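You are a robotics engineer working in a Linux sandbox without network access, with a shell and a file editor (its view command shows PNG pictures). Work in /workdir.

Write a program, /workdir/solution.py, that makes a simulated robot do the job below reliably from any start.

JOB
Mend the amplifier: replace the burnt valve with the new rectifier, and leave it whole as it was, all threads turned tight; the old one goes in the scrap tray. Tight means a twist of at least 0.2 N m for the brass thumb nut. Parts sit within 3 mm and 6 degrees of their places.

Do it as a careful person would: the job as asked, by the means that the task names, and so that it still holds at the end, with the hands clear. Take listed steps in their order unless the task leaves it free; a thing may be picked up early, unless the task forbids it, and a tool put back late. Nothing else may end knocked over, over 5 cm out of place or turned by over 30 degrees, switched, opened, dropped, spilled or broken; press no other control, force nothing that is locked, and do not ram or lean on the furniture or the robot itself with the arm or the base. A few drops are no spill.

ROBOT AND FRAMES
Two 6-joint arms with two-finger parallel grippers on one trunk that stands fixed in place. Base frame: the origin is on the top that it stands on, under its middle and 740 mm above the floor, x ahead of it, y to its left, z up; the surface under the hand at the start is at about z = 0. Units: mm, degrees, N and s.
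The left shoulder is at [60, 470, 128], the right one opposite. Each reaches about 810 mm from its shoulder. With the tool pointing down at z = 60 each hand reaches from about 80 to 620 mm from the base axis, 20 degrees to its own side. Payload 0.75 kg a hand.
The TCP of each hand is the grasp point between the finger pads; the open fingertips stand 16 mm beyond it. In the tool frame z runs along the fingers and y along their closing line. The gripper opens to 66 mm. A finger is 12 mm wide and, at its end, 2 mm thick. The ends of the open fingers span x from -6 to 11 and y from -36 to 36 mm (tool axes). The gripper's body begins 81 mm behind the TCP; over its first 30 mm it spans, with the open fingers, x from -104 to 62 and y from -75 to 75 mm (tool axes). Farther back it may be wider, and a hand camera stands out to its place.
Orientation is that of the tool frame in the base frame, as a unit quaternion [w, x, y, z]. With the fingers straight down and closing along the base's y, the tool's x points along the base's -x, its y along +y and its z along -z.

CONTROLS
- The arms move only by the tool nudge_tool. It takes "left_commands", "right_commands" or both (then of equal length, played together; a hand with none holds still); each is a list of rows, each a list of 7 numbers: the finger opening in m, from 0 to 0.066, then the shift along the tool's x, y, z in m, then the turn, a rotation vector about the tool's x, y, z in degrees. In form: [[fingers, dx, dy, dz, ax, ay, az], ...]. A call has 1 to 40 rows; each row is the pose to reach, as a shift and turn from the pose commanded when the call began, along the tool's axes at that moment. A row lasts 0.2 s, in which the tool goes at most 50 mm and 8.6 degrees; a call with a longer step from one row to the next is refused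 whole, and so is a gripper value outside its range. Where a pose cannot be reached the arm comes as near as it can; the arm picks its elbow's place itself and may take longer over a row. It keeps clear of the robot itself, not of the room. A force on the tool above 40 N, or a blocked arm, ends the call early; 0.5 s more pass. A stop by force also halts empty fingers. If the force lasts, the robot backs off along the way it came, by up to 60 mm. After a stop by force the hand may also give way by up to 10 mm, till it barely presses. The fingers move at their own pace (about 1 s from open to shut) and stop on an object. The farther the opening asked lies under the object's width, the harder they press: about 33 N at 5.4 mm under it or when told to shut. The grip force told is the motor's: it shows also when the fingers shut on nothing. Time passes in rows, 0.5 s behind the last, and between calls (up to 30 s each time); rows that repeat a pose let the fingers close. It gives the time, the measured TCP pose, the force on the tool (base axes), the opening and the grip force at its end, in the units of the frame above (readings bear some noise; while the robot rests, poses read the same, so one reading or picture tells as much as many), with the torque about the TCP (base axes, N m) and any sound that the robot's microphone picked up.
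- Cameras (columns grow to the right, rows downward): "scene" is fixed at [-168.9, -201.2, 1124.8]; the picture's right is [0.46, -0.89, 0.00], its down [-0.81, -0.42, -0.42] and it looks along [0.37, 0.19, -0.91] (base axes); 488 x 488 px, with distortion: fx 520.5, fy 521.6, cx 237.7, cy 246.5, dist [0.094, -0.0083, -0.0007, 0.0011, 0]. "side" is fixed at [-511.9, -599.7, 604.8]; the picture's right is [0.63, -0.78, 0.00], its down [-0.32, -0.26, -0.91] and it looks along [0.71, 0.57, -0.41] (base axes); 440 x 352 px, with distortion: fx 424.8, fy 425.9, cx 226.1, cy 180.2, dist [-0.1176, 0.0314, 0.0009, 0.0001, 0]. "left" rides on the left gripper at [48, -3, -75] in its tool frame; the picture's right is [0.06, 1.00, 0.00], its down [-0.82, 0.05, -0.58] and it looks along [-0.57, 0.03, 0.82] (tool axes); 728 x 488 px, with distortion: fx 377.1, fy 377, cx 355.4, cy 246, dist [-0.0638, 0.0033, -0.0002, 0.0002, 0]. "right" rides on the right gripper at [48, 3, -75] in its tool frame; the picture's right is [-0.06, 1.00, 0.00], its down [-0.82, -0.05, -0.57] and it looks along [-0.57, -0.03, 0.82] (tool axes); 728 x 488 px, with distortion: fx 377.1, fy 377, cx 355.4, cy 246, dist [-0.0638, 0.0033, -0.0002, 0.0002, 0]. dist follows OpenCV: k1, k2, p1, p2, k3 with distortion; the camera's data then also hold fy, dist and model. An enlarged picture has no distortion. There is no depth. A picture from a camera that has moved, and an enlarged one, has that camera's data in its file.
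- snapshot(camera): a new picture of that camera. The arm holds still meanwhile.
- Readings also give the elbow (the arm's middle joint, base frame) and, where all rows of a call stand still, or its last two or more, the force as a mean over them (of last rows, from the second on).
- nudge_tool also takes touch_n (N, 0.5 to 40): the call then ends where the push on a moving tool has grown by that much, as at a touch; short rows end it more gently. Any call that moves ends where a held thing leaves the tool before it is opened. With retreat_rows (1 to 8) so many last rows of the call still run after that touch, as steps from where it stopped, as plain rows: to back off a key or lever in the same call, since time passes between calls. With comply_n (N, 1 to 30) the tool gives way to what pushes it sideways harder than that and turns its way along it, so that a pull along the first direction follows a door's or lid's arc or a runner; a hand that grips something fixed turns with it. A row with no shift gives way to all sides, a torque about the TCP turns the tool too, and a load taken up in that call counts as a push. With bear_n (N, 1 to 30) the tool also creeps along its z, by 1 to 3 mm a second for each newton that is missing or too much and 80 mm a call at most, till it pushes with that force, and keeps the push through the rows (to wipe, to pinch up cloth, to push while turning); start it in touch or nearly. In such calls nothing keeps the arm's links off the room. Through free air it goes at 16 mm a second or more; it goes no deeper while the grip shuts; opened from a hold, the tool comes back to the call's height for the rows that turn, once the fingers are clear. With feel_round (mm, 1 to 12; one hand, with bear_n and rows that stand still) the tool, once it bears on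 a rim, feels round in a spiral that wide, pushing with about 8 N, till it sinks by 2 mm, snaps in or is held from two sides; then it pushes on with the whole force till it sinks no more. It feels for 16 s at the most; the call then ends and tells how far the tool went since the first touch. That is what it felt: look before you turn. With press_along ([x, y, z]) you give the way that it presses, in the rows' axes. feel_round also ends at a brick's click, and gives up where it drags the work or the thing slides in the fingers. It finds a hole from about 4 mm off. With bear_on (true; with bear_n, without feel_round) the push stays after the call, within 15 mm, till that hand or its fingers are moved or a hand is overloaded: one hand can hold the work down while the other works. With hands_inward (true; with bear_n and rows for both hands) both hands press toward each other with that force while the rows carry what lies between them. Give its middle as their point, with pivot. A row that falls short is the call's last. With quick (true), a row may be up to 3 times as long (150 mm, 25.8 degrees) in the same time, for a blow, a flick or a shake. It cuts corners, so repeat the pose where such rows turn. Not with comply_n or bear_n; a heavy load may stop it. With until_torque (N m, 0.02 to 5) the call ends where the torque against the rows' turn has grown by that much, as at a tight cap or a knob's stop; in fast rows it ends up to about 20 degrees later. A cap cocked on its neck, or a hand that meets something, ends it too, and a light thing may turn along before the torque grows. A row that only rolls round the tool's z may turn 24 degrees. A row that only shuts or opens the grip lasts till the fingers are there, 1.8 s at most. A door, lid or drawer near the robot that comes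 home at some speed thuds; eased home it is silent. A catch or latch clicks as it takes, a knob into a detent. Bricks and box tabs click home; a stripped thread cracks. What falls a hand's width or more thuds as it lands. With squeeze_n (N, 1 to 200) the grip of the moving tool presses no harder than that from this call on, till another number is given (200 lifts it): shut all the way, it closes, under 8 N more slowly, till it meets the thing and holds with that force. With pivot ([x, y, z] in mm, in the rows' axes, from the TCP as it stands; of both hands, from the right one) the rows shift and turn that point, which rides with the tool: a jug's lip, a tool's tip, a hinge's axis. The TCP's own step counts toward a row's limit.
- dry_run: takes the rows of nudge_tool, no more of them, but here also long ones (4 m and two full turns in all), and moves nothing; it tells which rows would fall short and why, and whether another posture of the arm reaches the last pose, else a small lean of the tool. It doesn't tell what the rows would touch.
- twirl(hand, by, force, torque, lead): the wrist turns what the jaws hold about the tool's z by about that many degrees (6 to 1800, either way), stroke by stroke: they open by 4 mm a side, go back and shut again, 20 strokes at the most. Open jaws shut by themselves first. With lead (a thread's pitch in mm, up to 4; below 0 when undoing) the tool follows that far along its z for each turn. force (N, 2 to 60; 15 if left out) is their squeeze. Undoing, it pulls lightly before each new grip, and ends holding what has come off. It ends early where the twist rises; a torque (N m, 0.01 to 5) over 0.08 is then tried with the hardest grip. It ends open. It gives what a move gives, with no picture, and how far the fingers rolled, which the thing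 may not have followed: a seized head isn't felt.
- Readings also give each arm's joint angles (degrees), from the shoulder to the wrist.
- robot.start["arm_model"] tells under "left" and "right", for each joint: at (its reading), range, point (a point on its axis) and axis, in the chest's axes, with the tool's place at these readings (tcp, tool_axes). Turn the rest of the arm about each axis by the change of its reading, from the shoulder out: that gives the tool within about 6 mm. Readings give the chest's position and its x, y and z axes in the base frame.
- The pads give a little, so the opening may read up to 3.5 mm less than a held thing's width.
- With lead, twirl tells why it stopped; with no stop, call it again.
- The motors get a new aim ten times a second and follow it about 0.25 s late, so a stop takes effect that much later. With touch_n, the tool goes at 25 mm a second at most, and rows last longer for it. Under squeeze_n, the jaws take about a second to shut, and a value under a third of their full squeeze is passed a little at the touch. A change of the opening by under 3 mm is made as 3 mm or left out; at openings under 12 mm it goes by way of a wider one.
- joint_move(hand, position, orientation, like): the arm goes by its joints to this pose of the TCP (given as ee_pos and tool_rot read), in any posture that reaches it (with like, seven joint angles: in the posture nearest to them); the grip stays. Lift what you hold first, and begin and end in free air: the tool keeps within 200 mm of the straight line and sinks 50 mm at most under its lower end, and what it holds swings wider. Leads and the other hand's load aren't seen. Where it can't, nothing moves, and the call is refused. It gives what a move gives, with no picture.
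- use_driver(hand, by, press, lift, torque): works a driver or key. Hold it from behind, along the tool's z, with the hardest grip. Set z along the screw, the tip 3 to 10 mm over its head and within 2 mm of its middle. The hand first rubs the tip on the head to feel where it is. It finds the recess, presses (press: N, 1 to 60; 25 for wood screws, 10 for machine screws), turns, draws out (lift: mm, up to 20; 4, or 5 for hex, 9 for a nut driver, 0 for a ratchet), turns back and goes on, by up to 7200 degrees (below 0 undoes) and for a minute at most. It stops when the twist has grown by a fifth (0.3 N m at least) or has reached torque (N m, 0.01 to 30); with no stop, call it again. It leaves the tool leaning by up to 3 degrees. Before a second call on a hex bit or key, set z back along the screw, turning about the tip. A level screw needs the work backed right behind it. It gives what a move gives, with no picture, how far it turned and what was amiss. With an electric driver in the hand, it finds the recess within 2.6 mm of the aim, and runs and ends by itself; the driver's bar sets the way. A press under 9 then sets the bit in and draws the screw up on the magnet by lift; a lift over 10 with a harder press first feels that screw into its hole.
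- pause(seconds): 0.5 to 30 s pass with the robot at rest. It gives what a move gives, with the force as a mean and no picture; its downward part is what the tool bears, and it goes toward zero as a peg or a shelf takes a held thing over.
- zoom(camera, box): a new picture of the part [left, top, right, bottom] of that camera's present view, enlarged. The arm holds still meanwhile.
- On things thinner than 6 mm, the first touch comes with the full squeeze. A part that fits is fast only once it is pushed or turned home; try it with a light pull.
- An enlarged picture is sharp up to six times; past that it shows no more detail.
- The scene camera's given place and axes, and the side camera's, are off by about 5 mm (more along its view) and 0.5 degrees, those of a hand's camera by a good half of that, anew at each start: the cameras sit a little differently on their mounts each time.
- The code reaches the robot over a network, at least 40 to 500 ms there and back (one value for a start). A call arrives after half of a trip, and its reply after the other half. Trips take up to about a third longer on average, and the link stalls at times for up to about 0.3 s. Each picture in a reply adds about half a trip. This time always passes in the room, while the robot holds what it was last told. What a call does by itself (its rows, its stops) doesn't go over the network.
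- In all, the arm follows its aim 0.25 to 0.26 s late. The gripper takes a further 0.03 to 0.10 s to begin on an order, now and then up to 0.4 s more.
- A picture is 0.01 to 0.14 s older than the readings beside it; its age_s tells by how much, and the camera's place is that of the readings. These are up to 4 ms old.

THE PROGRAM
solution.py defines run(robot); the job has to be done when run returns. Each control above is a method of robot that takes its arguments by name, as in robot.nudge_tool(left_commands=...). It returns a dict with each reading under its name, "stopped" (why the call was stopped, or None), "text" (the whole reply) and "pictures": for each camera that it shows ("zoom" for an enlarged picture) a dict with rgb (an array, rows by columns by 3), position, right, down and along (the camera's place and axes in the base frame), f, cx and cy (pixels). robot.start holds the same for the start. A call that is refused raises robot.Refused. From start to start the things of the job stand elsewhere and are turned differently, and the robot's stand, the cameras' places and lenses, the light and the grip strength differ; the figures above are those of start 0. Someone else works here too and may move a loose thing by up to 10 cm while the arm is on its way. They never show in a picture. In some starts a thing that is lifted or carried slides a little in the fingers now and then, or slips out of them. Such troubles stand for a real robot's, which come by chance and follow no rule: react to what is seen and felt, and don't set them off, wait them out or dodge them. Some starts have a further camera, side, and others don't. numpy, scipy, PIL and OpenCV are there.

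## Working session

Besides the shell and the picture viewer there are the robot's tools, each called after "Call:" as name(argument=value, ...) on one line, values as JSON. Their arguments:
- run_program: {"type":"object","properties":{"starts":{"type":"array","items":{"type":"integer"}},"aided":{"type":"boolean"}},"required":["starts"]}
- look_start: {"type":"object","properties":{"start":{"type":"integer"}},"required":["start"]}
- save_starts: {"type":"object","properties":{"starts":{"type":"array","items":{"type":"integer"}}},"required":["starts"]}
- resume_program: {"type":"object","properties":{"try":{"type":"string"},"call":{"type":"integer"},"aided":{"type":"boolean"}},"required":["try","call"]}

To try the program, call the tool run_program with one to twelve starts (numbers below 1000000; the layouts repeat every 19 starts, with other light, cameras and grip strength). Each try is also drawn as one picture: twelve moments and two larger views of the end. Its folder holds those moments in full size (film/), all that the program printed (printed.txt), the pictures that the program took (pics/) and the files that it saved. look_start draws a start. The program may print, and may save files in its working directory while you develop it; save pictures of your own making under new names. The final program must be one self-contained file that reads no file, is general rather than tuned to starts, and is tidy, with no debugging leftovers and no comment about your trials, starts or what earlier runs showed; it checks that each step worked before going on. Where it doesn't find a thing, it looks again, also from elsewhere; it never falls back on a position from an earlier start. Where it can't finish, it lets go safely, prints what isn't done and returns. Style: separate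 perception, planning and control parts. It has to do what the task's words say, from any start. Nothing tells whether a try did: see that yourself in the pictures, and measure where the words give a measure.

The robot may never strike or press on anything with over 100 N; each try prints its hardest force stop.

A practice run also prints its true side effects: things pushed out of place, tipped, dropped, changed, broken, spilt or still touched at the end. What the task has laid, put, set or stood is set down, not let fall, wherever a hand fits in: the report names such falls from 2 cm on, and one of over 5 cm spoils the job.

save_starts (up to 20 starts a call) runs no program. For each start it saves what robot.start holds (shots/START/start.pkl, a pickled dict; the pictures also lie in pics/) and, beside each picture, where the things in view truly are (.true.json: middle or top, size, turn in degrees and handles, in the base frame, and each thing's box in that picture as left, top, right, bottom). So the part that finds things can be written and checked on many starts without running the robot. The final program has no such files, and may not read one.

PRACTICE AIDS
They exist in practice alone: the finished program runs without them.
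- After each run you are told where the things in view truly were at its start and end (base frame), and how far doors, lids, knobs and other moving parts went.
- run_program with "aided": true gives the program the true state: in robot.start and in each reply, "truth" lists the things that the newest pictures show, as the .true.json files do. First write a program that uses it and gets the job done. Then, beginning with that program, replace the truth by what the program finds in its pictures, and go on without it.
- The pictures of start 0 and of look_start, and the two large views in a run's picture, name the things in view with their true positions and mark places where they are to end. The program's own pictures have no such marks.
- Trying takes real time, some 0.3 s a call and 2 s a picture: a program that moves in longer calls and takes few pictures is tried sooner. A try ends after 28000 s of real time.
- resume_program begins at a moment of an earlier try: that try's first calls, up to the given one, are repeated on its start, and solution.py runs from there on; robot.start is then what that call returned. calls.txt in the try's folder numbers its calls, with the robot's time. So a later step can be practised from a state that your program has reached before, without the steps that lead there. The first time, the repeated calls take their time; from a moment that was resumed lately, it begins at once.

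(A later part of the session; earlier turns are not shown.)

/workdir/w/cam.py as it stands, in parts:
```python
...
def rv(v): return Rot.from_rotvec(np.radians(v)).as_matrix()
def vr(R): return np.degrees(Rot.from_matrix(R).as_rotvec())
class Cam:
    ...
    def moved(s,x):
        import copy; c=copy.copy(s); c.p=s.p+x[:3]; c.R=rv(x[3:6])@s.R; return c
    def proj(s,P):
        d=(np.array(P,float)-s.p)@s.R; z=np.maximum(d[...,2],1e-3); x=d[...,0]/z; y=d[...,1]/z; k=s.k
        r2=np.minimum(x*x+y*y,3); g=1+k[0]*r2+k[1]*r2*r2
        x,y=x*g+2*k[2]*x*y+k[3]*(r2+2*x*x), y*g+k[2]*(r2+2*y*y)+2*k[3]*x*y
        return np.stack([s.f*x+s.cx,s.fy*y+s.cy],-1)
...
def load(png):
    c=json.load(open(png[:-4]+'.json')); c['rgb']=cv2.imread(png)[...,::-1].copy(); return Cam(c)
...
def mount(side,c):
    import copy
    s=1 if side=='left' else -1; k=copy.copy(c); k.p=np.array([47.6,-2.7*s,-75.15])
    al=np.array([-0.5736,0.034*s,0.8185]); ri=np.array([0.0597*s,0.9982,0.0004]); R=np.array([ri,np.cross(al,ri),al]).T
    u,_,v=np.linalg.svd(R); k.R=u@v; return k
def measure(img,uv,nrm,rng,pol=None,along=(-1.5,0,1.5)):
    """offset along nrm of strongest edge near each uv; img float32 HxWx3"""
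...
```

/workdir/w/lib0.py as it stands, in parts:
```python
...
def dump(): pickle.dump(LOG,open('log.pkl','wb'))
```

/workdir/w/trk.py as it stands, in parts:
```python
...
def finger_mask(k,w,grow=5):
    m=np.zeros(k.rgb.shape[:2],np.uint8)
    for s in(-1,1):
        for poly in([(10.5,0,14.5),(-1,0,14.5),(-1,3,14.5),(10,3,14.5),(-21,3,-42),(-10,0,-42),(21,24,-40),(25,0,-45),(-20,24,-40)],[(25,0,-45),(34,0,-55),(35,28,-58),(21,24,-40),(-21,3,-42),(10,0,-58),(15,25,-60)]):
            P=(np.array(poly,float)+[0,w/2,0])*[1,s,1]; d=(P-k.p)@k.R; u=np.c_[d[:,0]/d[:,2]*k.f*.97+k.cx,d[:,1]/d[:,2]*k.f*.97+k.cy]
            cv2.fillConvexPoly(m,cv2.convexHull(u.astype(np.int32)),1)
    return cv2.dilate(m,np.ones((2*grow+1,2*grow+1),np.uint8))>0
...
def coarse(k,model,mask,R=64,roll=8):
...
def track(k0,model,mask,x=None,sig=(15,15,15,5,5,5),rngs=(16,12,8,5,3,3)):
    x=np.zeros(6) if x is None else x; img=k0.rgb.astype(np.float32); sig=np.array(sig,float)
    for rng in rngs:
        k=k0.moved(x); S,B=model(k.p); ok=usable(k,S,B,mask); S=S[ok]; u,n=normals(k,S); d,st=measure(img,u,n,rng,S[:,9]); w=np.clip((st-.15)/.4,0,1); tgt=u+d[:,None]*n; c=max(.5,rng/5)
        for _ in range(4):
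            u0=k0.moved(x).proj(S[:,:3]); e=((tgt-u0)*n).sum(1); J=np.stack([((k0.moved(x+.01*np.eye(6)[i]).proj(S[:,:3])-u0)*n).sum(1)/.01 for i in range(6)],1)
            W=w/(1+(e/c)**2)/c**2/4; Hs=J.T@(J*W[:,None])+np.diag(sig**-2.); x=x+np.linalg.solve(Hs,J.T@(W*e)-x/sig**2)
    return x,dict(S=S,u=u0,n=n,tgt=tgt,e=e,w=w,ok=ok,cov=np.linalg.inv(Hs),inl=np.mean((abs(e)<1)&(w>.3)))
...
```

Call:
run_program(starts=[7,14], aided=true)

```text
start 7: the program ran to its end; ended at 159 s after 128 calls; force stops 0; side effects: none; picture: runs/005_start7/film.png
truly, at the start (base frame, mm): valve cage middle [215.0, 60.0, 103.0], turned -90.0 degrees; output valve middle [215.0, 106.0, 99.0], turned -90.0 degrees; output valve middle [215.0, 14.0, 99.0], turned -90.0 degrees; rectifier middle [193.0, 401.0, 14.0], turned 97.0 degrees; brass thumb nut middle [215.0, 172.0, 60.0], turned -90.0 degrees; brass thumb nut middle [215.0, -52.0, 60.0], turned -90.0 degrees; burnt valve middle [215.0, 60.0, 99.0], turned -90.0 degrees; amp scrap top [315.0, -220.0, 4.0], turned -90.0 degrees; amplifier chassis middle [255.0, 60.0, 56.0], turned -90.0 degrees; scrap tray middle [315.0, -220.0, 15.0], turned -90.0 degrees; valve stand middle [285.0, 290.0, 9.0], turned -90.0 degrees; leaflet middle [504.0, 351.0, 133.0], turned -84.0 degrees
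truly, at the end (base frame, mm): valve cage middle [215.0, 60.0, 103.0], turned -90.0 degrees; output valve middle [215.0, 106.0, 99.0], turned -90.0 degrees; output valve middle [215.0, 14.0, 99.0], turned -90.0 degrees; rectifier middle [193.0, 401.0, 14.0], turned 97.0 degrees; brass thumb nut middle [215.0, 172.0, 60.0], turned -90.0 degrees; brass thumb nut middle [215.0, -52.0, 60.0], turned -90.0 degrees; burnt valve middle [215.0, 60.0, 99.0], turned -90.0 degrees; amp scrap top [315.0, -220.0, 4.0], turned -90.0 degrees; leaflet middle [504.0, 351.0, 133.0], turned -84.0 degrees; scrap tray middle [315.0, -220.0, 15.0], turned -90.0 degrees; valve stand middle [285.0, 290.0, 9.0], turned -90.0 degrees; amplifier chassis middle [255.0, 60.0, 56.0], turned -90.0 degrees; valve socket carton middle [565.0, -400.0, 40.0], turned -94.0 degrees

start 14: the program ran to its end; ended at 113 s after 128 calls; force stops 0; side effects: none; picture: runs/005_start14/film.png
truly, at the start (base frame, mm): valve cage middle [115.0, 10.0, 103.0], turned -90.0 degrees; output valve middle [115.0, 56.0, 99.0], turned -90.0 degrees; rectifier middle [215.0, 190.0, 15.0], turned 94.0 degrees; brass thumb nut middle [115.0, 122.0, 60.0], turned -90.0 degrees; brass thumb nut middle [115.0, -102.0, 60.0], turned -90.0 degrees; burnt valve middle [115.0, 10.0, 99.0], turned -90.0 degrees; amp scrap top [215.0, -270.0, 4.0], turned -90.0 degrees; leaflet middle [395.0, 260.0, 133.0], turned -93.0 degrees; scrap tray middle [215.0, -270.0, 15.0], turned -90.0 degrees; amplifier chassis middle [155.0, 10.0, 56.0], turned -90.0 degrees; valve socket carton middle [465.0, -450.0, 40.0], turned -94.0 degrees; mixed part carton middle [455.0, 810.0, 50.0], turned -93.0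 degrees; valve stand middle [185.0, 240.0, 9.0], turned -90.0 degrees
truly, at the end (base frame, mm): valve cage middle [115.0, 10.0, 103.0], turned -90.0 degrees; output valve middle [115.0, 56.0, 99.0], turned -90.0 degrees; rectifier middle [215.0, 190.0, 15.0], turned 94.0 degrees; brass thumb nut middle [115.0, 122.0, 60.0], turned -90.0 degrees; brass thumb nut middle [115.0, -102.0, 60.0], turned -90.0 degrees; burnt valve middle [115.0, 10.0, 99.0], turned -90.0 degrees; amp scrap top [215.0, -270.0, 4.0], turned -90.0 degrees; leaflet middle [395.0, 260.0, 133.0], turned -93.0 degrees; scrap tray middle [215.0, -270.0, 15.0], turned -90.0 degrees; valve stand middle [185.0, 240.0, 9.0], turned -90.0 degrees; amplifier chassis middle [155.0, 10.0, 56.0], turned -90.0 degrees; valve socket carton middle [465.0, -450.0, 40.0], turned -94.0 degrees
```

```bash
cd /workdir/w; ls ../runs; cat > t.py <<'E'
from cam import *
import glob
A,pics,sw,am=pickle.load(open(glob.glob('../runs/*start7/views.pkl')[-1],'rb'))
p0,R0=sw[0][2],sw[0][3]; c=np.zeros(6)
for side,d,p,R,q,f in sw[1:64]:
    c+=d*[1000,1000,1000,1,1,1]; print(c[[0,1,2,5]],R0.T@(p-p0),vr(R0.T@R).round(1),q[[0,1,3,4,5,6]],f)
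E
python3 t.py
```

```text
002_start0
003_start0
004_start0
005_start14
005_start7
[1.5 0.  0.  0. ] [-0.1  0.1 -0.1] [0. 0. 0.] [ 61.1  -3.4 114.1   0.   70.  -29. ] [-0.7  2.  -1.1]
[3. 0. 0. 0.] [-0.2  0.1 -0.2] [0. 0. 0.] [ 61.1  -3.4 114.1   0.   70.  -29. ] [-1.  -0.3 -0.6]
[4.5 0.  0.  0. ] [0.2 0.8 0.1] [ 0.1 -0.1  0. ] [ 61.   -3.4 114.1   0.   70.  -29.1] [ 1.4 -3.6  1.2]
[3. 0. 0. 0.] [0.2 0.8 0.1] [0. 0. 0.] [ 61.   -3.5 114.1  -0.1  70.  -29.1] [-0.8  0.9  0.6]
[1.5 0.  0.  0. ] [0.2 0.8 0.1] [ 0.1 -0.1  0. ] [ 61.   -3.5 114.1  -0.1  70.  -29.1] [-1.7  1.9 -0.5]
[0. 0. 0. 0.] [-0.   0.9  0.2] [0. 0. 0.] [ 61.   -3.4 114.1  -0.1  70.  -29.1] [-2.3  6.7 -2. ]
[-1.5  0.   0.   0. ] [-1.21  1.    0.68] [0. 0. 0.] [ 61.1  -3.1 113.8  -0.1  70.  -29. ] [-3.4  5.9 -1.3]
[-3.  0.  0.  0.] [-1.91  0.61  1.08] [0.2 0.2 0.1] [ 61.2  -2.9 113.8  -0.1  70.  -28.9] [-1.5  6.2 -1.6]
[-4.5  0.   0.   0. ] [-4.21  1.21  1.15] [0.1 0.1 0. ] [ 61.3  -2.5 113.3  -0.1  70.  -28.8] [-3.   6.5 -1.3]
[-6.  0.  0.  0.] [-6.51  1.11  0.83] [0. 0. 0.] [ 61.5  -2.3 112.9  -0.1  70.  -28.6] [-1.9  6.5 -2.3]
[-7.5  0.   0.   0. ] [-7.61  0.82  1.52] [0. 0. 0.] [ 61.6  -2.  112.8  -0.1  70.  -28.5] [-2.6  6.5 -1. ]
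[-6.  0.  0.  0.] [-7.91  0.92  1.32] [0. 0. 0.] [ 61.7  -2.  112.7  -0.1  70.  -28.5] [-2.4  4.4 -1.8]
[-4.5  0.   0.   0. ] [-8.01  0.92  1.22] [0. 0. 0.] [ 61.7  -2.  112.7  -0.1  70.  -28.5] [ 0.2  0.9 -1.3]
[-3.  0.  0.  0.] [-8.01  1.02  1.22] [0. 0. 0.] [ 61.7  -2.  112.7  -0.1  70.  -28.5] [ 1.9 -4.5 -0.6]
[-1.5  0.   0.   0. ] [-7.51  1.22  1.02] [0. 0. 0.] [ 61.6  -2.1 112.8  -0.1  70.  -28.6] [ 2.4 -6.9  0.6]
[-1.5  1.5  0.   0. ] [-7.11  1.21  1.02] [0. 0. 0.] [ 61.6  -2.1 112.8  -0.1  70.  -28.6] [ 2.4 -5.9 -0.1]
[-1.5  3.   0.   0. ] [-6.31  3.01  1.22] [-0.1 -0.1  0.1] [ 61.2  -2.2 112.8  -0.1  70.  -28.9] [ 0.8 -4.1  0.6]
[-1.5  4.5  0.   0. ] [-5.51  4.31  1.13] [-0.1 -0.1  0.1] [ 60.9  -2.2 112.8  -0.1  70.  -29.2] [-1.2 -1.8  0.7]
[-1.5  6.   0.   0. ] [-5.2   4.81  1.03] [-0.1 -0.1  0.1] [ 60.8  -2.2 112.8  -0.1  70.  -29.3] [-2.8  3.7 -0.2]
[-1.5  4.5  0.   0. ] [-5.4   4.91  0.73] [-0.1 -0.1  0.1] [ 60.8  -2.2 112.8  -0.1  70.  -29.3] [ 0.1 -0.9  1.1]
[-1.5  3.   0.   0. ] [-5.4   5.01  0.73] [-0.1 -0.1  0.1] [ 60.8  -2.2 112.8  -0.1  70.  -29.3] [ 2.3 -2.9  0.8]
[-1.5  1.5  0.   0. ] [-5.3   4.91  0.83] [-0.1 -0.1  0.1] [ 60.8  -2.2 112.8  -0.1  69.9 -29.3] [ 3.1 -4.1  1.2]
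[-1.5  0.   0.   0. ] [-6.31  2.91  0.93] [-0.1 -0.1  0.1] [ 61.2  -2.2 112.9  -0.1  69.9 -28.9] [ 3.8 -4.5  0.9]
[-1.5 -1.5  0.   0. ] [-6.51  2.01  1.03] [-0.1  0.1  0.1] [ 61.4  -2.2 112.9  -0.1  69.9 -28.8] [ 3.8 -4.1  0.2]
[-1.5 -3.   0.   0. ] [-6.71  1.21  1.13] [-0.1  0.1  0.1] [ 61.5  -2.2 112.9  -0.1  69.9 -28.6] [ 3.7 -4.8 -0.1]
[-1.5 -4.5  0.   0. ] [-6.52 -0.28  1.94] [0.1 0.1 0.1] [ 61.7  -2.3 113.1  -0.1  69.9 -28.4] [ 3.9 -5.2 -0.4]
[-1.5 -6.   0.   0. ] [-6.22 -1.28  1.74] [0.1 0.1 0.1] [ 61.9  -2.4 113.3  -0.1  69.9 -28.3] [ 4.6 -6.1  0.8]
[-1.5 -4.5  0.   0. ] [-6.02 -1.48  1.85] [0.1 0.1 0.1] [ 61.9  -2.5 113.3  -0.1  69.9 -28.3] [ 4.  -5.8  0.3]
[-1.5 -3.   0.   0. ] [-5.92 -1.58  1.85] [0.1 0.1 0.1] [ 61.9  -2.5 113.4  -0.1  69.9 -28.3] [ 0.9 -3.  -0.4]
[-1.5 -1.5  0.   0. ] [-5.92 -1.58  1.85] [0.1 0.1 0.1] [ 61.9  -2.5 113.4  -0.1  69.9 -28.3] [-0.7 -1.4 -0.7]
[-1.5  0.   0.   0. ] [-5.62 -0.78  1.85] [0.1 0.1 0.1] [ 61.7  -2.5 113.4  -0.1  69.9 -28.4] [-1.   0.1  0. ]
[-1.5  0.   1.5  0. ] [-5.72 -0.58  1.65] [-0.   0.   0.1] [ 61.7  -2.5 113.3  -0.1  69.9 -28.4] [-1.2  1.  -0.2]
[-1.5  0.   3.   0. ] [-6.91  0.22  1.33] [-0.2 -0.3 -0. ] [ 61.7  -2.5 113.3  -0.1  69.5 -28.5] [-0.2 -1.7  1.4]
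[-1.5  0.   4.5  0. ] [-7.41  0.52  1.52] [-0.2 -0.4  0.1] [ 61.7  -2.5 113.3  -0.1  69.3 -28.5] [-0.4 -2.8  1.9]
[-1.5  0.   6.   0. ] [-8.22  1.12  2.21] [-0.3 -0.6 -0. ] [ 61.7  -2.4 113.4  -0.1  68.9 -28.5] [ 0.2 -1.9  4.4]
[-1.5  0.   4.5  0. ] [-7.82  1.02  2.42] [-0.4 -0.6 -0. ] [ 61.7  -2.4 113.5  -0.1  69.  -28.5] [-0.5 -1.8  1.5]
[-1.5  0.   3.   0. ] [-7.12  0.62  2.53] [-0.2 -0.4 -0. ] [ 61.7  -2.4 113.5  -0.1  69.1 -28.5] [-0.8 -0.1  0.7]
[-1.5  0.   1.5  0. ] [-6.23  0.02  2.54] [-0.  -0.2  0.1] [ 61.6  -2.4 113.5  -0.1  69.4 -28.5] [ 0.1 -0.4 -0.1]
[-1.5  0.   0.   0. ] [-5.13 -0.38  2.65] [0.1 0.1 0.1] [ 61.6  -2.4 113.5  -0.1  69.8 -28.5] [-0.9  0.4 -1.7]
[-1.5  0.  -1.5  0. ] [-4.32 -0.98  2.36] [0.2 0.3 0.1] [ 61.6  -2.4 113.4  -0.1  70.1 -28.5] [-1.7  2.7 -2.7]
[-1.5  0.  -3.   0. ] [-3.82 -1.19  2.07] [ 0.2  0.6 -0. ] [ 61.6  -2.4 113.4  -0.1  70.3 -28.5] [-0.5  1.8 -3.8]
[-1.5  0.  -4.5  0. ] [-3.12 -1.49  1.48] [0.4 0.7 0.1] [ 61.6  -2.4 113.3  -0.1  70.7 -28.5] [-1.5  1.4 -4. ]
[-1.5  0.  -6.   0. ] [-3.7  -1.09  0.07] [0.4 0.7 0.1] [ 61.6  -2.5 113.   -0.1  71.  -28.5] [-0.9  0.5 -4.9]
[-1.5  0.  -4.5  0. ] [-3.7  -1.   -0.43] [0.4 0.7 0.1] [ 61.6  -2.5 112.9  -0.1  71.  -28.5] [-0.2  0.3 -2.6]
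[-1.5  0.  -3.   0. ] [-4.89 -0.4  -0.85] [0.2 0.3 0.1] [ 61.6  -2.5 112.9  -0.1  70.7 -28.5] [ 0.4 -1.2 -1. ]
[-1.5  0.  -1.5  0. ] [-5.89  0.2  -0.86] [-0.   0.   0.1] [ 61.6  -2.6 112.9  -0.1  70.4 -28.5] [-0.2 -1.3  0.9]
[-1.5  0.   0.   0. ] [-6.39  0.61 -0.77] [-0.2 -0.2 -0. ] [ 61.6  -2.6 112.9  -0.1  70.1 -28.5] [ 1.1 -1.5  0.2]
[-1.5  0.   0.   0.5] [-6.49  0.81 -0.87] [-0.2 -0.2  0.4] [ 61.6  -2.6 112.9  -0.1  70.  -28.9] [-0.3 -1.7  0.7]
[-1.5  0.   0.   1. ] [-6.79  1.01 -0.77] [-0.2 -0.3  0.9] [ 61.6  -2.6 112.9  -0.1  69.9 -29.3] [ 0.5 -3.5  1.4]
[-1.5  0.   0.   1.5] [-5.89  0.61 -0.76] [ 0.1 -0.1  1.5] [ 61.5  -2.6 113.    0.   70.3 -30.2] [-0.9 -0.2  0.6]
[-1.5  0.   0.   2. ] [-6.29  0.81 -0.77] [-0.1 -0.2  2. ] [ 61.5  -2.6 113.    0.   70.  -30.6] [-1.  -2.7  1.4]
[-1.5  0.   0.   1.5] [-6.59  1.01 -0.67] [-0.  -0.3  2. ] [ 61.5  -2.6 113.    0.   69.9 -30.6] [ 2.1 -2.8  1.2]
[-1.5  0.   0.   1. ] [-5.79  1.51 -0.46] [-0.2  0.   1.2] [ 61.5  -2.6 113.   -0.2  70.  -29.8] [0.6 0.6 0.6]
[-1.5  0.   0.   0.5] [-6.1   0.41 -0.36] [ 0.2 -0.2  1.1] [ 61.5  -2.6 113.    0.1  70.1 -29.8] [-0.1  0.   0.4]
[-1.5  0.   0.   0. ] [-6.3   0.51 -0.36] [ 0.1 -0.2  0.7] [ 61.5  -2.6 113.    0.1  70.  -29.4] [ 0.1 -0.1 -0.1]
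[-1.5  0.   0.  -0.5] [-5.59  0.81 -0.46] [ 0.1 -0.1  0.1] [ 61.5  -2.6 113.   -0.1  70.2 -28.7] [-1.4  0.7  0.1]
[-1.5  0.   0.  -1. ] [-5.69  0.91 -0.46] [-0.1 -0.1 -0.5] [ 61.5  -2.6 113.   -0.1  70.2 -28.2] [-1.4  1.3  0.7]
[-1.5  0.   0.  -1.5] [-5.99  1.11 -0.46] [-0.1 -0.1 -1.1] [ 61.4  -2.6 113.   -0.1  70.1 -27.6] [-0.2 -1.   1.1]
[-1.5  0.   0.  -2. ] [-5.9   1.11 -0.36] [ 0.  -0.2 -1.2] [ 61.4  -2.6 113.   -0.1  70.1 -27.4] [ 1.  -1.3  0.5]
[-1.5  0.   0.  -1.5] [-5.9   1.11 -0.26] [-0.1 -0.1 -1.2] [ 61.4  -2.6 113.   -0.1  70.1 -27.4] [ 1.1 -0.9  0.7]
[-1.5  0.   0.  -1. ] [-6.    1.41 -0.27] [-0.2 -0.3 -1.1] [ 61.4  -2.6 113.   -0.1  69.9 -27.6] [ 0.8 -1.4  0.6]
[-1.5  0.   0.  -0.5] [-6.    1.41 -0.17] [-0.2 -0.2 -1.1] [ 61.4  -2.6 113.1  -0.1  69.9 -27.6] [ 0.9 -1.7  1.9]
[-1.5  0.   0.   0. ] [-6.2   1.51 -0.07] [-0.2 -0.3 -0.2] [ 61.4  -2.6 113.1  -0.1  69.8 -28.3] [ 0.9 -1.9  0.4]
```

```bash
cd /workdir/w; cat > fing.py <<'E'
from cam import *
import glob
from scipy.optimize import least_squares
from scipy.sparse import lil_matrix
def lines(m):
    U=np.array([10,m[1]+m[0],m[2]]); Lw=np.array([m[3],m[1],m[2]]); Lr=np.array([m[4],m[5],-40]); O=np.array([m[6],m[7],m[2]]); Or=np.array([m[8],m[9],-20])
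    return [(U,Lw,.15,.85,8),(Lw,Lr,.03,1,25),(O,Or,.03,1,20)]
def pts(m,w):
    P=[];T=[];I=[]
    for s in(-1,1):
        for p,q,a,b,n in lines(m):
            t=np.linspace(a,b,n)[:,None]; X=p+(q-p)*t; P.append((X+[0,w/2,0])*[1,s,1]); T.append(np.tile((q-p)*[1,s,1]/np.linalg.norm(q-p),(n,1))); I.append(np.full(n,s))
    return np.vstack(P),np.vstack(T),np.concatenate(I)
D=[]
for s in range(19):
    for side in('left','right'): D.append((len(D),mount(side,load(f'../shots/{s}/pics/000_{side}.png')),66.1))
for s in(7,14):
    A,pics,sw,am=pickle.load(open(f'../runs/005_start{s}/views.pkl','rb'))
    for side,c,r in pics[:8]: D.append((2*s+(side=='right'),mount(side,Cam(c)),r[side+'_grip_width'])); print(r[side+'_grip_width'],end=' ')
D.append((1,mount('right',load('../runs/003_start0/pics/019_right.png')),26.1))
m=np.array([0,0,14.4,-.7,-20,5,9,2.9,16,16.8]); X=np.zeros((38,6))
for it,rng in enumerate((22,14,8,5,3,3,2)):
    M=[]
    for j,c,w in D:
        P,T,I=pts(m,w); k=c.moved(X[j]); u=k.proj(P); t=k.proj(P+.1*T)-u; t/=np.linalg.norm(t,axis=1,keepdims=True); n=np.stack([t[:,1],-t[:,0]],1)*(-I[:,None])
        flip=np.tile(np.r_[np.ones(33),-np.ones(20)],2); n*=flip[:,None]
        d,st=measure(c.rgb.astype(np.float32),u,n,rng,np.ones(len(u))); ok=(st>0.3)&(u[:,0]>3)&(u[:,0]<724)&(u[:,1]<484); M.append((u+d[:,None]*n,n,ok))
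    def res(x):
        mm=x[:10]; XX=x[10:].reshape(38,6); r=[]
        for (j,c,w),(u,n,ok) in zip(D,M): 
            e=((c.moved(XX[j]).proj(pts(mm,w)[0])-u)*n).sum(1)[ok]/max(.4,rng/8); r.append(np.sign(e)*np.sqrt(np.log1p(e*e)))
        return np.concatenate(r+[(XX/[2,2,3,.25,.25,.25]).ravel(),[mm[0]/.2]])
    r=least_squares(res,np.r_[m,X.ravel()],max_nfev=6); m=r.x[:10]; X=r.x[10:].reshape(38,6); print(m,np.median(abs(r.fun)),np.mean([o.mean() for _,_,o in M]))
print(X.mean(0),X.std(0)); print(X[[0,1,14,15,28,29]])
for (j,c,w),(u,n,ok) in list(zip(D,M))[38:]:
    e=((c.moved(X[j]).proj(pts(m,w)[0])-u)*n).sum(1); print(j,w,np.array([np.median(e[a:b]) for a,b in((0,8),(8,20),(20,33),(33,53),(53,61),(61,73),(73,86),(86,106))]))
np.save('mounts.npy',X)
E
python3 fing.py
```

```text
66.1 44.1 22.0 0.0 66.1 44.1 22.0 0.0 66.0 44.1 21.9 0.0 66.0 44.1 21.9 0.0 [  0.06  -0.47  14.91  -0.52 -20.45   5.02   9.49   0.38  16.44  15.59] 0.14013185007408674 0.9915951972555745
[  0.08  -0.28  15.7   -0.75 -20.64   5.16   9.46   0.19  16.6   15.64] 0.1016238109476655 0.9847341337907374
[  0.07  -0.16  15.84  -0.86 -21.21   5.5    9.47  -0.01  16.6   15.67] 0.11365294177253074 0.972041166380789
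[  0.08  -0.12  15.92  -0.94 -21.6    5.69   9.44  -0.13  16.53  15.8 ] 0.15484792090885283 0.9653516295025727
[  0.07  -0.09  16.01  -0.96 -21.63   5.71   9.45  -0.19  16.53  15.86] 0.22062847841156127 0.9552315608919381
[  0.07  -0.08  16.02  -0.98 -21.64   5.71   9.44  -0.19  16.51  15.87] 0.2179830048253325 0.9552315608919381
[  0.07  -0.08  16.01  -0.99 -21.63   5.71   9.44  -0.22  16.51  15.87] 0.21517070927186183 0.944253859348199
[ 0.    0.11 -0.   -0.05  0.01 -0.  ] [2.82 2.02 2.74 0.25 0.14 0.24]
[[-2.61  0.53 -1.89 -0.41 -0.03 -0.21]
 [-1.67  0.48  3.35  0.08  0.02  0.06]
 [-1.12  1.11  2.33 -0.45 -0.   -0.24]
 [ 0.34 -1.95 -2.19  0.2   0.03  0.03]
 [-2.53 -1.62  6.25 -0.31 -0.   -0.11]
 [ 0.52 -3.48 -0.6   0.31 -0.26  0.23]]
15 66.1 [ 0.12  0.1   0.08  0.1   0.05 -0.06 -0.04  0.01]
15 44.1 [-0.1  -0.06 -0.1  -0.08  0.11 -0.09 -0.05 -0.34]
15 22.0 [-0.02 -0.03 -0.1  -0.39  0.24  0.04  0.   -0.93]
15 0.0 [0.24 0.54 0.26 1.17 0.74 0.38 0.28 0.49]
14 66.1 [ 0.   -0.01 -0.01  0.03  0.11 -0.23 -0.02  0.17]
14 44.1 [ 0.09 -0.06 -0.16 -0.5  -0.27  0.09 -0.21 -0.01]
14 22.0 [ 0.24  0.15  0.29 -1.18 -0.14 -0.03 -0.08 -0.37]
14 0.0 [0.99 0.05 0.03 0.21 0.56 0.91 0.78 1.15]
29 66.0 [ 0.13  0.11  0.21  0.08  0.18  0.05  0.04 -0.04]
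29 44.1 [-0.13 -0.15 -0.11 -0.09 -0.08 -0.2  -0.38 -0.32]
29 21.9 [-0.01  0.07  0.14 -0.69  0.09  0.01 -0.03 -1.01]
29 0.0 [ 0.99 -0.28 -0.59  1.09 -0.11  0.94  1.    0.6 ]
28 66.0 [ 0.2  -0.02 -0.02 -0.07  0.24  0.21  0.23  0.07]
28 44.1 [ 0.02 -0.22 -0.15 -0.63 -0.09 -0.25 -0.27 -0.01]
28 21.9 [ 0.23  0.1   0.15 -0.26 -0.01 -0.03 -0.02 -0.47]
28 0.0 [0.98 0.98 1.01 0.14 1.17 1.49 1.49 1.31]
1 26.1 [-0.2  -0.18 -0.3  -0.17  0.03 -0.14 -0.14 -0.99]
```

```bash
cd /workdir/w; sed -i 's/^G=dict.*/G=dict(zb=8.,r=2.,tx0=78.2,tx1=105.9,ty0=37.1,ty1=112.8,capx=95.,capz=109.6,capr=16.4,cx=26.8,cy=74.7,cr=0.,fx=16.,fz=53.,nr=12.7,nz=66.2,fy=126.8,cz=155.9,tz=111.9,ny=112.)/' trk.py
cat > t.py <<'E'
from trk import *
X=np.load('mounts.npy'); out={}
for s in(0,7,14):
    if s: A,V,sw,am=pickle.load(open(f'../runs/005_start{s}/views.pkl','rb')); V=V[8:]
    else: V=pickle.load(open('../runs/004_start0/views.pkl','rb')); A=np.array([165,-40,0.]); am=pickle.load(open('../shots/0/start.pkl','rb'))['arm_model']
    o=[]
    for side,c,r in V:
        k=Cam(c); k.p=k.p-A; m0=mount(side,k); m=m0.moved(X[2*s+(side=='right')]); mask=finger_mask(m,r[side+'_grip_width'])
        sc,v=coarse(k,amp_model,mask); x,I=track(k,amp_model,mask,np.r_[0,0,0,v]); kk=k.moved(x)
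        Rt=kk.R@m.R.T; pt=kk.p-Rt@m.p; Rr=k.R@m0.R.T; pr=k.p-Rr@m0.p
        o.append((side,np.array(r[side+'_joint angles']),pr+A,Rr,np.r_[pt-pr,vr(Rt@Rr.T)],I['cov'],I['inl'],kk.p-pt))
        if s: print(s,side,'%.2f %.2f'%(sc,I['inl']),pt-pr,vr(Rt@Rr.T),np.array(r[side+'_joint angles']).round(0))
    out[s]=(am,o)
pickle.dump(out,open('err.pkl','wb'))
E
python3 t.py
```

```text
7 left 0.77 0.89 [-4.16 -4.43  1.66] [-2.47  1.23  1.54] [ 54. -19.   0. 114.   0.  84. -36.]
7 left 0.79 0.89 [-4.24 -4.02  1.59] [-2.34  1.45  2.04] [ 61.  -4.   0. 114.   0.  70. -29.]
7 left 0.76 0.90 [-4.13 -3.87  1.49] [-2.38  1.43  2.04] [ 61.  -2.   0. 113.  -0.  70. -29.]
7 left 0.73 0.91 [-4.32 -4.2   1.66] [-2.38  1.45  2.04] [ 61.  -2.   0. 113.  -0.  70. -29.]
7 left 0.77 0.91 [-4.18 -4.06  1.42] [-2.34  1.46  2.06] [ 62.  -2.   0. 113.  -0.  70. -28.]
7 left 0.77 0.90 [-4.1  -4.03  1.48] [-2.33  1.48  2.04] [ 62.  -2.   0. 113.  -0.  70. -28.]
7 left 0.74 0.83 [-2.25 -3.38  5.03] [-2.58  1.22  1.75] [ 47. -24.   0. 117.  18.  70. -46.]
7 left 0.79 0.92 [-4.7  -3.33 -0.76] [-2.22  1.55  1.24] [ 68.   8.   0.  81.  -8. 108. -24.]
7 left 0.62 0.76 [-2.1  -4.02  1.7 ] [-2.36  0.66  1.76] [ 40.   6.   0.  84.  16. 108. -47.]
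7 left 0.58 0.77 [-2.43 -3.18  0.9 ] [-2.6  -0.33  1.13] [ 23. -13.   0.  91.   1. 104. -67.]
7 right 0.76 0.86 [-4.69  8.78 -1.5 ] [ 1.52 -1.37  0.35] [ 65.   0.   0.  95.  -0.  85. -25.]
7 right 0.69 0.88 [-5.33  8.49 -1.85] [ 1.66 -1.21  0.34] [ 69.  17.   0.  86.  -0.  77. -22.]
7 right 0.68 0.88 [-5.32  8.55 -2.16] [ 1.66 -1.22  0.36] [ 70.  17.   0.  86.  -0.  77. -21.]
7 right 0.67 0.88 [-5.34  8.45 -2.15] [ 1.65 -1.23  0.35] [ 70.  17.   0.  86.  -0.  77. -21.]
7 right 0.66 0.89 [-5.27  8.21 -1.88] [ 1.65 -1.21  0.37] [ 69.  17.   0.  86.  -0.  77. -22.]
7 right 0.66 0.88 [-5.27  8.34 -1.89] [ 1.63 -1.21  0.37] [ 69.  17.   0.  86.  -0.  77. -22.]
7 right 0.65 0.86 [-4.38  7.86  1.37] [ 1.56 -1.47 -0.13] [ 63.  -6.   0. 101.  12.  64. -31.]
7 right 0.71 0.92 [-5.82  8.95 -4.85] [ 1.61 -1.22  0.35] [ 72.  37.   0.  35.  -7. 126. -21.]
7 right 0.54 0.74 [-4.82  8.48 -3.84] [ 1.13 -1.68 -0.67] [ 51.  26.   0.  58.  21. 112. -34.]
7 right 0.53 0.71 [-3.86  7.57 -0.07] [ 0.87 -2.2   0.01] [ 41.  -2.   0.  78.   1. 103. -49.]
14 left 0.69 0.88 [ 6.26  5.35 -0.17] [1.58 0.33 1.21] [ 78. -18.   0. 113.  -0.  84. -12.]
14 left 0.71 0.94 [6.41 5.45 0.27] [1.67 0.26 1.1 ] [ 80.  -0.   0. 111.   0.  71. -10.]
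14 left 0.65 0.92 [6.06 5.26 0.3 ] [1.66 0.25 1.1 ] [ 80.   1.   0. 110.   0.  71. -10.]
14 left 0.65 0.94 [6.4  5.19 0.23] [1.64 0.23 1.11] [ 80.   1.   0. 110.   0.  71. -10.]
14 left 0.68 0.95 [6.6  5.41 0.24] [1.64 0.28 1.09] [ 81.   1.   0. 110.   0.  71.  -9.]
14 left 0.70 0.93 [6.44 5.19 0.5 ] [1.68 0.3  1.1 ] [ 81.   1.   0. 110.   0.  71.  -9.]
14 left 0.64 0.79 [ 5.7   4.79 -2.63] [1.47 0.98 0.82] [ 76. -26.   0. 118.   7.  63. -16.]
14 left 0.65 0.91 [6.49 4.86 1.53] [ 1.55 -0.32  1.44] [ 82.  13.   0.  74.  -3. 112.  -8.]
14 left 0.60 0.71 [4.35 4.74 0.97] [1.95 0.86 0.57] [ 57.   1.   0.  92.  21. 101. -31.]
14 left 0.56 0.71 [ 2.13  4.06 -0.4 ] [1.3  1.03 1.39] [ 45. -25.   0. 100.   1. 104. -45.]
14 right 0.78 0.84 [-11.44   5.28   1.78] [ 2.63  3.21 -3.53] [ 79. -14.   0. 111.  -1.  84. -11.]
14 right 0.69 0.89 [-10.07   4.96   2.19] [ 2.41  3.12 -4.3 ] [ 81.   3.   0. 105.  -0.  72.  -9.]
14 right 0.73 0.90 [-10.02   5.     2.27] [ 2.39  3.15 -4.28] [ 82.   3.   0. 105.  -0.  72.  -8.]
14 right 0.71 0.89 [-10.11   4.89   2.17] [ 2.39  3.18 -4.29] [ 82.   3.   0. 105.  -0.  72.  -8.]
14 right 0.71 0.89 [-9.87  4.75  2.18] [ 2.41  3.14 -4.27] [ 81.   3.   0. 105.  -0.  72.  -9.]
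14 right 0.67 0.91 [-10.22   5.04   2.24] [ 2.39  3.15 -4.3 ] [ 81.   3.   0. 105.  -0.  72.  -9.]
14 right 0.69 0.82 [-8.81  4.62  6.03] [ 2.66  4.07 -3.32] [ 77. -22.   0. 115.   6.  63. -14.]
14 right 0.80 0.94 [-9.84  4.05 -0.43] [ 2.38  2.57 -2.86] [ 82.  18.   0.  68.  -3. 114.  -8.]
14 right 0.63 0.75 [-6.9   7.21  5.27] [ 2.42  2.18 -3.82] [ 59.   5.   0.  88.  21. 101. -29.]
14 right 0.62 0.72 [-8.72  7.56  2.6 ] [ 3.69  1.33 -2.46] [ 48. -22.   0.  98.   1. 103. -42.]
```

```bash
cd /workdir/w; cat > t.py <<'E'
from cam import *
D=pickle.load(open('err.pkl','rb')); J6=[0,1,3,4,5,6]
def fk(m,q):
    R=np.eye(3); t=np.array([0,0,128.]); ax=[];pt=[]
    for i in J6:
        a=np.array(m['axis'][i]); a=a/np.linalg.norm(a); p=np.array(m['point'][i]); ax.append(R@a); pt.append(R@p+t); Q=rv(a*(q[i]-m['at'][i])); t=t+R@(p-Q@p); R=R@Q
    return R@np.array(m['tcp'])+t,R@np.array(m['tool_axes']).T,np.array(ax),np.array(pt)
def feats(m,q,p,R):
    _,_,ax,pt=fk(m,q); J=np.vstack([np.cross(ax,p-pt).T*np.pi/180,ax.T])
    ms=[(pt[1]+pt[2])/2,(pt[2]+pt[4])/2,(pt[4]+p)/2+R[:,0]*-8]; w=[.8,1.1,.9]; first=[1,2,5]
    tau=np.array([sum(np.cross(c-pt[i],[0,0,-9.8*mm])@ax[i] for c,mm,f in zip(ms,w,first) if f>=i)/1000 for i in range(6)])
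    B=np.zeros((6,6)); B[:3,:3]=np.eye(3); B[3:,3:]=np.eye(3); d=(p-pt[0])*np.pi/180; B[:3,3:]=np.cross(np.eye(3),d).T
    T=np.zeros((6,6)); T[:3,:3]=R; T[3:,3:]=R
    return J,J*tau,J*np.tanh(tau/.1),B,T,tau
for s,(am,o) in D.items():
  for side in('left','right'):
    oo=[x for x in o if x[0]==side]; F=[feats(am[side],x[1],x[2],x[3]) for x in oo]
    if s==0: print('fk err',np.array([fk(am[side],x[1])[0]-x[2] for x in oo]).std(0))
    for name,sg in(('off',[3,0,0,0,0,.01,.01]),('off+tool',[3,0,0,0,0,2,.3]),('+sag',[3,.3,0,0,0,2,.3]),('+lash',[3,.3,.5,0,0,2,.3]),('+base',[3,.3,.5,3,.5,2,.3]),('basenolash',[3,.3,0,3,.5,2,.3])):
        sig=np.r_[[sg[0]]*6,[sg[1]]*6,[sg[2]]*6,[sg[3]]*3,[sg[4]]*3,[sg[5]]*3,[sg[6]]*3]+1e-6
        Am=np.vstack([np.hstack(f[:5]) for f in F]); y=np.concatenate([x[4] for x in oo]); w=np.tile([1/.4]*3+[1/.08]*3,len(oo))
        th=np.linalg.solve((Am.T*w**2)@Am+np.diag(sig**-2),(Am.T*w**2)@y); r=(y-Am@th).reshape(-1,6)
        print(s,side,name,'rms %.2f %.2f max %.2f %.2f'%(r[:,:3].std(),r[:,3:].std(),abs(r[:,:3]).max(),abs(r[:,3:]).max()), th.round(1).tolist() if name=='+base' else '')
E
python3 t.py
```

```text
fk err [0.23 0.22 0.19]
0 left off rms 0.42 0.09 max 1.12 0.22 
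0 left off+tool rms 0.38 0.08 max 0.90 0.21 
0 left +sag rms 0.30 0.08 max 0.68 0.18 
0 left +lash rms 0.30 0.07 max 0.66 0.17 
0 left +base rms 0.23 0.06 max 0.55 0.14 [-1.0, -0.6, -0.0, 2.8, -0.4, -1.5, 0.0, 0.0, -0.0, 0.0, -0.1, -0.0, 0.0, -0.0, -0.0, 0.1, 0.1, -0.0, -2.3, 1.7, -0.7, 0.4, 0.1, 0.0, -1.1, -0.0, -0.6, 0.2, -0.1, 0.0]
0 left basenolash rms 0.22 0.06 max 0.53 0.14 
fk err [0.17 0.16 0.2 ]
0 right off rms 0.52 0.08 max 1.92 0.21 
0 right off+tool rms 0.44 0.08 max 1.26 0.22 
0 right +sag rms 0.42 0.07 max 1.25 0.18 
0 right +lash rms 0.42 0.07 max 1.27 0.16 
0 right +base rms 0.13 0.03 max 0.27 0.08 [-0.3, 0.3, 0.1, 0.8, 0.8, 4.0, 0.0, 0.0, -0.0, 0.0, -0.1, 0.0, 0.0, 0.0, 0.0, -0.1, -0.0, 0.0, 3.4, -0.5, -0.1, -0.3, -0.4, -0.0, -0.4, 0.2, -0.8, -0.1, -0.1, 0.0]
0 right basenolash rms 0.13 0.03 max 0.27 0.08 
7 left off rms 0.71 0.11 max 2.46 0.32 
7 left off+tool rms 0.46 0.06 max 1.74 0.18 
7 left +sag rms 0.36 0.07 max 1.18 0.17 
7 left +lash rms 0.35 0.07 max 1.12 0.17 
7 left +base rms 0.20 0.06 max 0.50 0.14 [-0.8, -0.6, 0.1, 2.0, -1.2, 0.6, 0.0, 0.0, -0.0, -0.1, -0.0, 0.0, 0.0, -0.0, 0.0, 0.0, 0.0, 0.1, -4.2, 0.6, -0.1, -0.0, 0.3, 0.0, -0.2, -0.4, -0.4, 0.2, -0.1, -0.0]
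7 left basenolash rms 0.20 0.06 max 0.50 0.14 
7 right off rms 1.11 0.15 max 4.52 0.49 
7 right off+tool rms 0.73 0.07 max 2.48 0.26 
7 right +sag rms 0.52 0.07 max 1.51 0.21 
7 right +lash rms 0.50 0.07 max 1.30 0.19 
7 right +base rms 0.14 0.03 max 0.36 0.10 [0.2, -0.7, 0.7, -0.4, -2.2, 0.0, 0.0, 0.0, -0.1, -0.0, -0.1, 0.0, 0.0, -0.0, 0.0, -0.0, 0.1, 0.2, -6.2, 0.6, -0.9, -0.7, -0.1, 0.0, -0.5, 1.0, -0.1, -0.1, -0.1, 0.0]
7 right basenolash rms 0.15 0.04 max 0.41 0.09 
14 left off rms 0.69 0.19 max 1.96 0.61 
14 left off+tool rms 0.44 0.07 max 1.99 0.20 
14 left +sag rms 0.42 0.08 max 1.90 0.20 
14 left +lash rms 0.41 0.07 max 1.73 0.13 
14 left +base rms 0.18 0.04 max 0.35 0.07 [0.1, -0.6, 0.2, -0.4, 1.5, 1.3, 0.0, 0.0, 0.0, 0.1, -0.1, -0.0, 0.0, -0.0, 0.0, -0.1, 0.1, -0.0, 6.4, -1.5, -0.4, 0.1, 0.1, -0.0, 0.1, -0.1, -0.2, 0.3, 0.1, -0.0]
14 left basenolash rms 0.17 0.05 max 0.37 0.09 
14 right off rms 0.67 0.10 max 1.68 0.29 
14 right off+tool rms 0.48 0.04 max 1.68 0.13 
14 right +sag rms 0.31 0.05 max 1.27 0.12 
14 right +lash rms 0.28 0.05 max 1.11 0.12 
14 right +base rms 0.16 0.03 max 0.42 0.07 [-0.9, -0.5, 0.1, 3.5, -1.6, 2.3, 0.0, 0.0, -0.0, -0.1, -0.0, 0.0, 0.0, -0.0, 0.0, 0.0, 0.0, 0.1, -4.3, -1.7, 0.2, -0.2, -0.0, -0.0, -0.1, 0.7, -0.3, -0.2, -0.1, 0.0]
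14 right basenolash rms 0.16 0.03 max 0.46 0.06 
```

```bash
cd /workdir/w
cat > t.py <<'E'
from cam import *
exec(open('t0.py').read()) if 0 else None
J6=[0,1,3,4,5,6]
def fk(m,q):
    R=np.eye(3); t=np.array([0,0,128.]); ax=[];pt=[]
    for j,i in enumerate(J6):
        a=np.array(m['axis'][i]); a=a/np.linalg.norm(a); p=np.array(m['point'][i]); ax.append(R@a); pt.append(R@p+t); Q=rv(a*(q[j]-m['at'][i])); t=t+R@(p-Q@p); R=R@Q
    p=R@np.array(m['tcp'])+t; ax=np.array(ax); pt=np.array(pt)
    return p,R@np.array(m['tool_axes']).T,np.vstack([np.cross(ax,p-pt).T*np.pi/180,ax.T])
def ik(m,p,R,q):
    for _ in range(5):
        a,b,J=fk(m,q); q=q+np.linalg.solve(J,np.r_[p-a,vr(R@b.T)])
    return q
for s in(7,14):
    A,V,sw,am=pickle.load(open(f'../runs/005_start{s}/views.pkl','rb')); m=am['left']; sw=sw[:64]
    pc,Rc=sw[0][2].copy(),sw[0][3].copy(); L=[];T=[]
    for k,(side,d,p,R,q,f) in enumerate(sw):
        if k: pc=pc+Rc@d[:3]*1000; Rc=Rc@rv(d[3:])
        q0=q[J6]; qm=ik(m,p,R,q0); qc=ik(m,pc,Rc,q0); J=fk(m,qm)[2]; L.append(qc-qm); T.append(J[:3].T@f*180/np.pi/1000)
    L=np.array(L);T=np.array(T)
    for i in range(5):
        k,c=np.polyfit(L[:,i],T[:,i],1); print(s,i,'K Nm/deg %.2f'%k,'res %.2f'%(T[:,i]-k*L[:,i]-c).std(),'lag range %.2f..%.2f'%(L[:,i].min(),L[:,i].max()),'tau %.2f..%.2f'%(T[:,i].min(),T[:,i].max()))
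    print(L[:,5].min(),L[:,5].max())
E
python3 t.py
```

```text
7 0 K Nm/deg -0.91 res 0.19 lag range -0.52..0.36 tau -0.54..0.71
7 1 K Nm/deg -0.03 res 0.50 lag range -1.35..0.00 tau -1.45..1.58
7 2 K Nm/deg -3.40 res 0.60 lag range -0.12..1.28 tau -2.54..2.69
7 3 K Nm/deg -0.26 res 0.16 lag range -0.23..0.15 tau -0.31..0.41
7 4 K Nm/deg 0.52 res 0.73 lag range -0.22..0.31 tau -1.51..1.42
-0.7753560408921274 0.6646437805612351
14 0 K Nm/deg -0.80 res 0.17 lag range -0.60..0.25 tau -0.57..0.54
14 1 K Nm/deg -0.04 res 0.48 lag range -0.97..0.21 tau -1.11..1.52
14 2 K Nm/deg -3.72 res 0.48 lag range -0.41..0.82 tau -2.38..2.47
14 3 K Nm/deg -0.37 res 0.14 lag range -0.06..0.13 tau -0.32..0.30
14 4 K Nm/deg 4.01 res 0.59 lag range -0.21..0.26 tau -1.51..1.25
-0.5317916648019931 0.727076059455575
```

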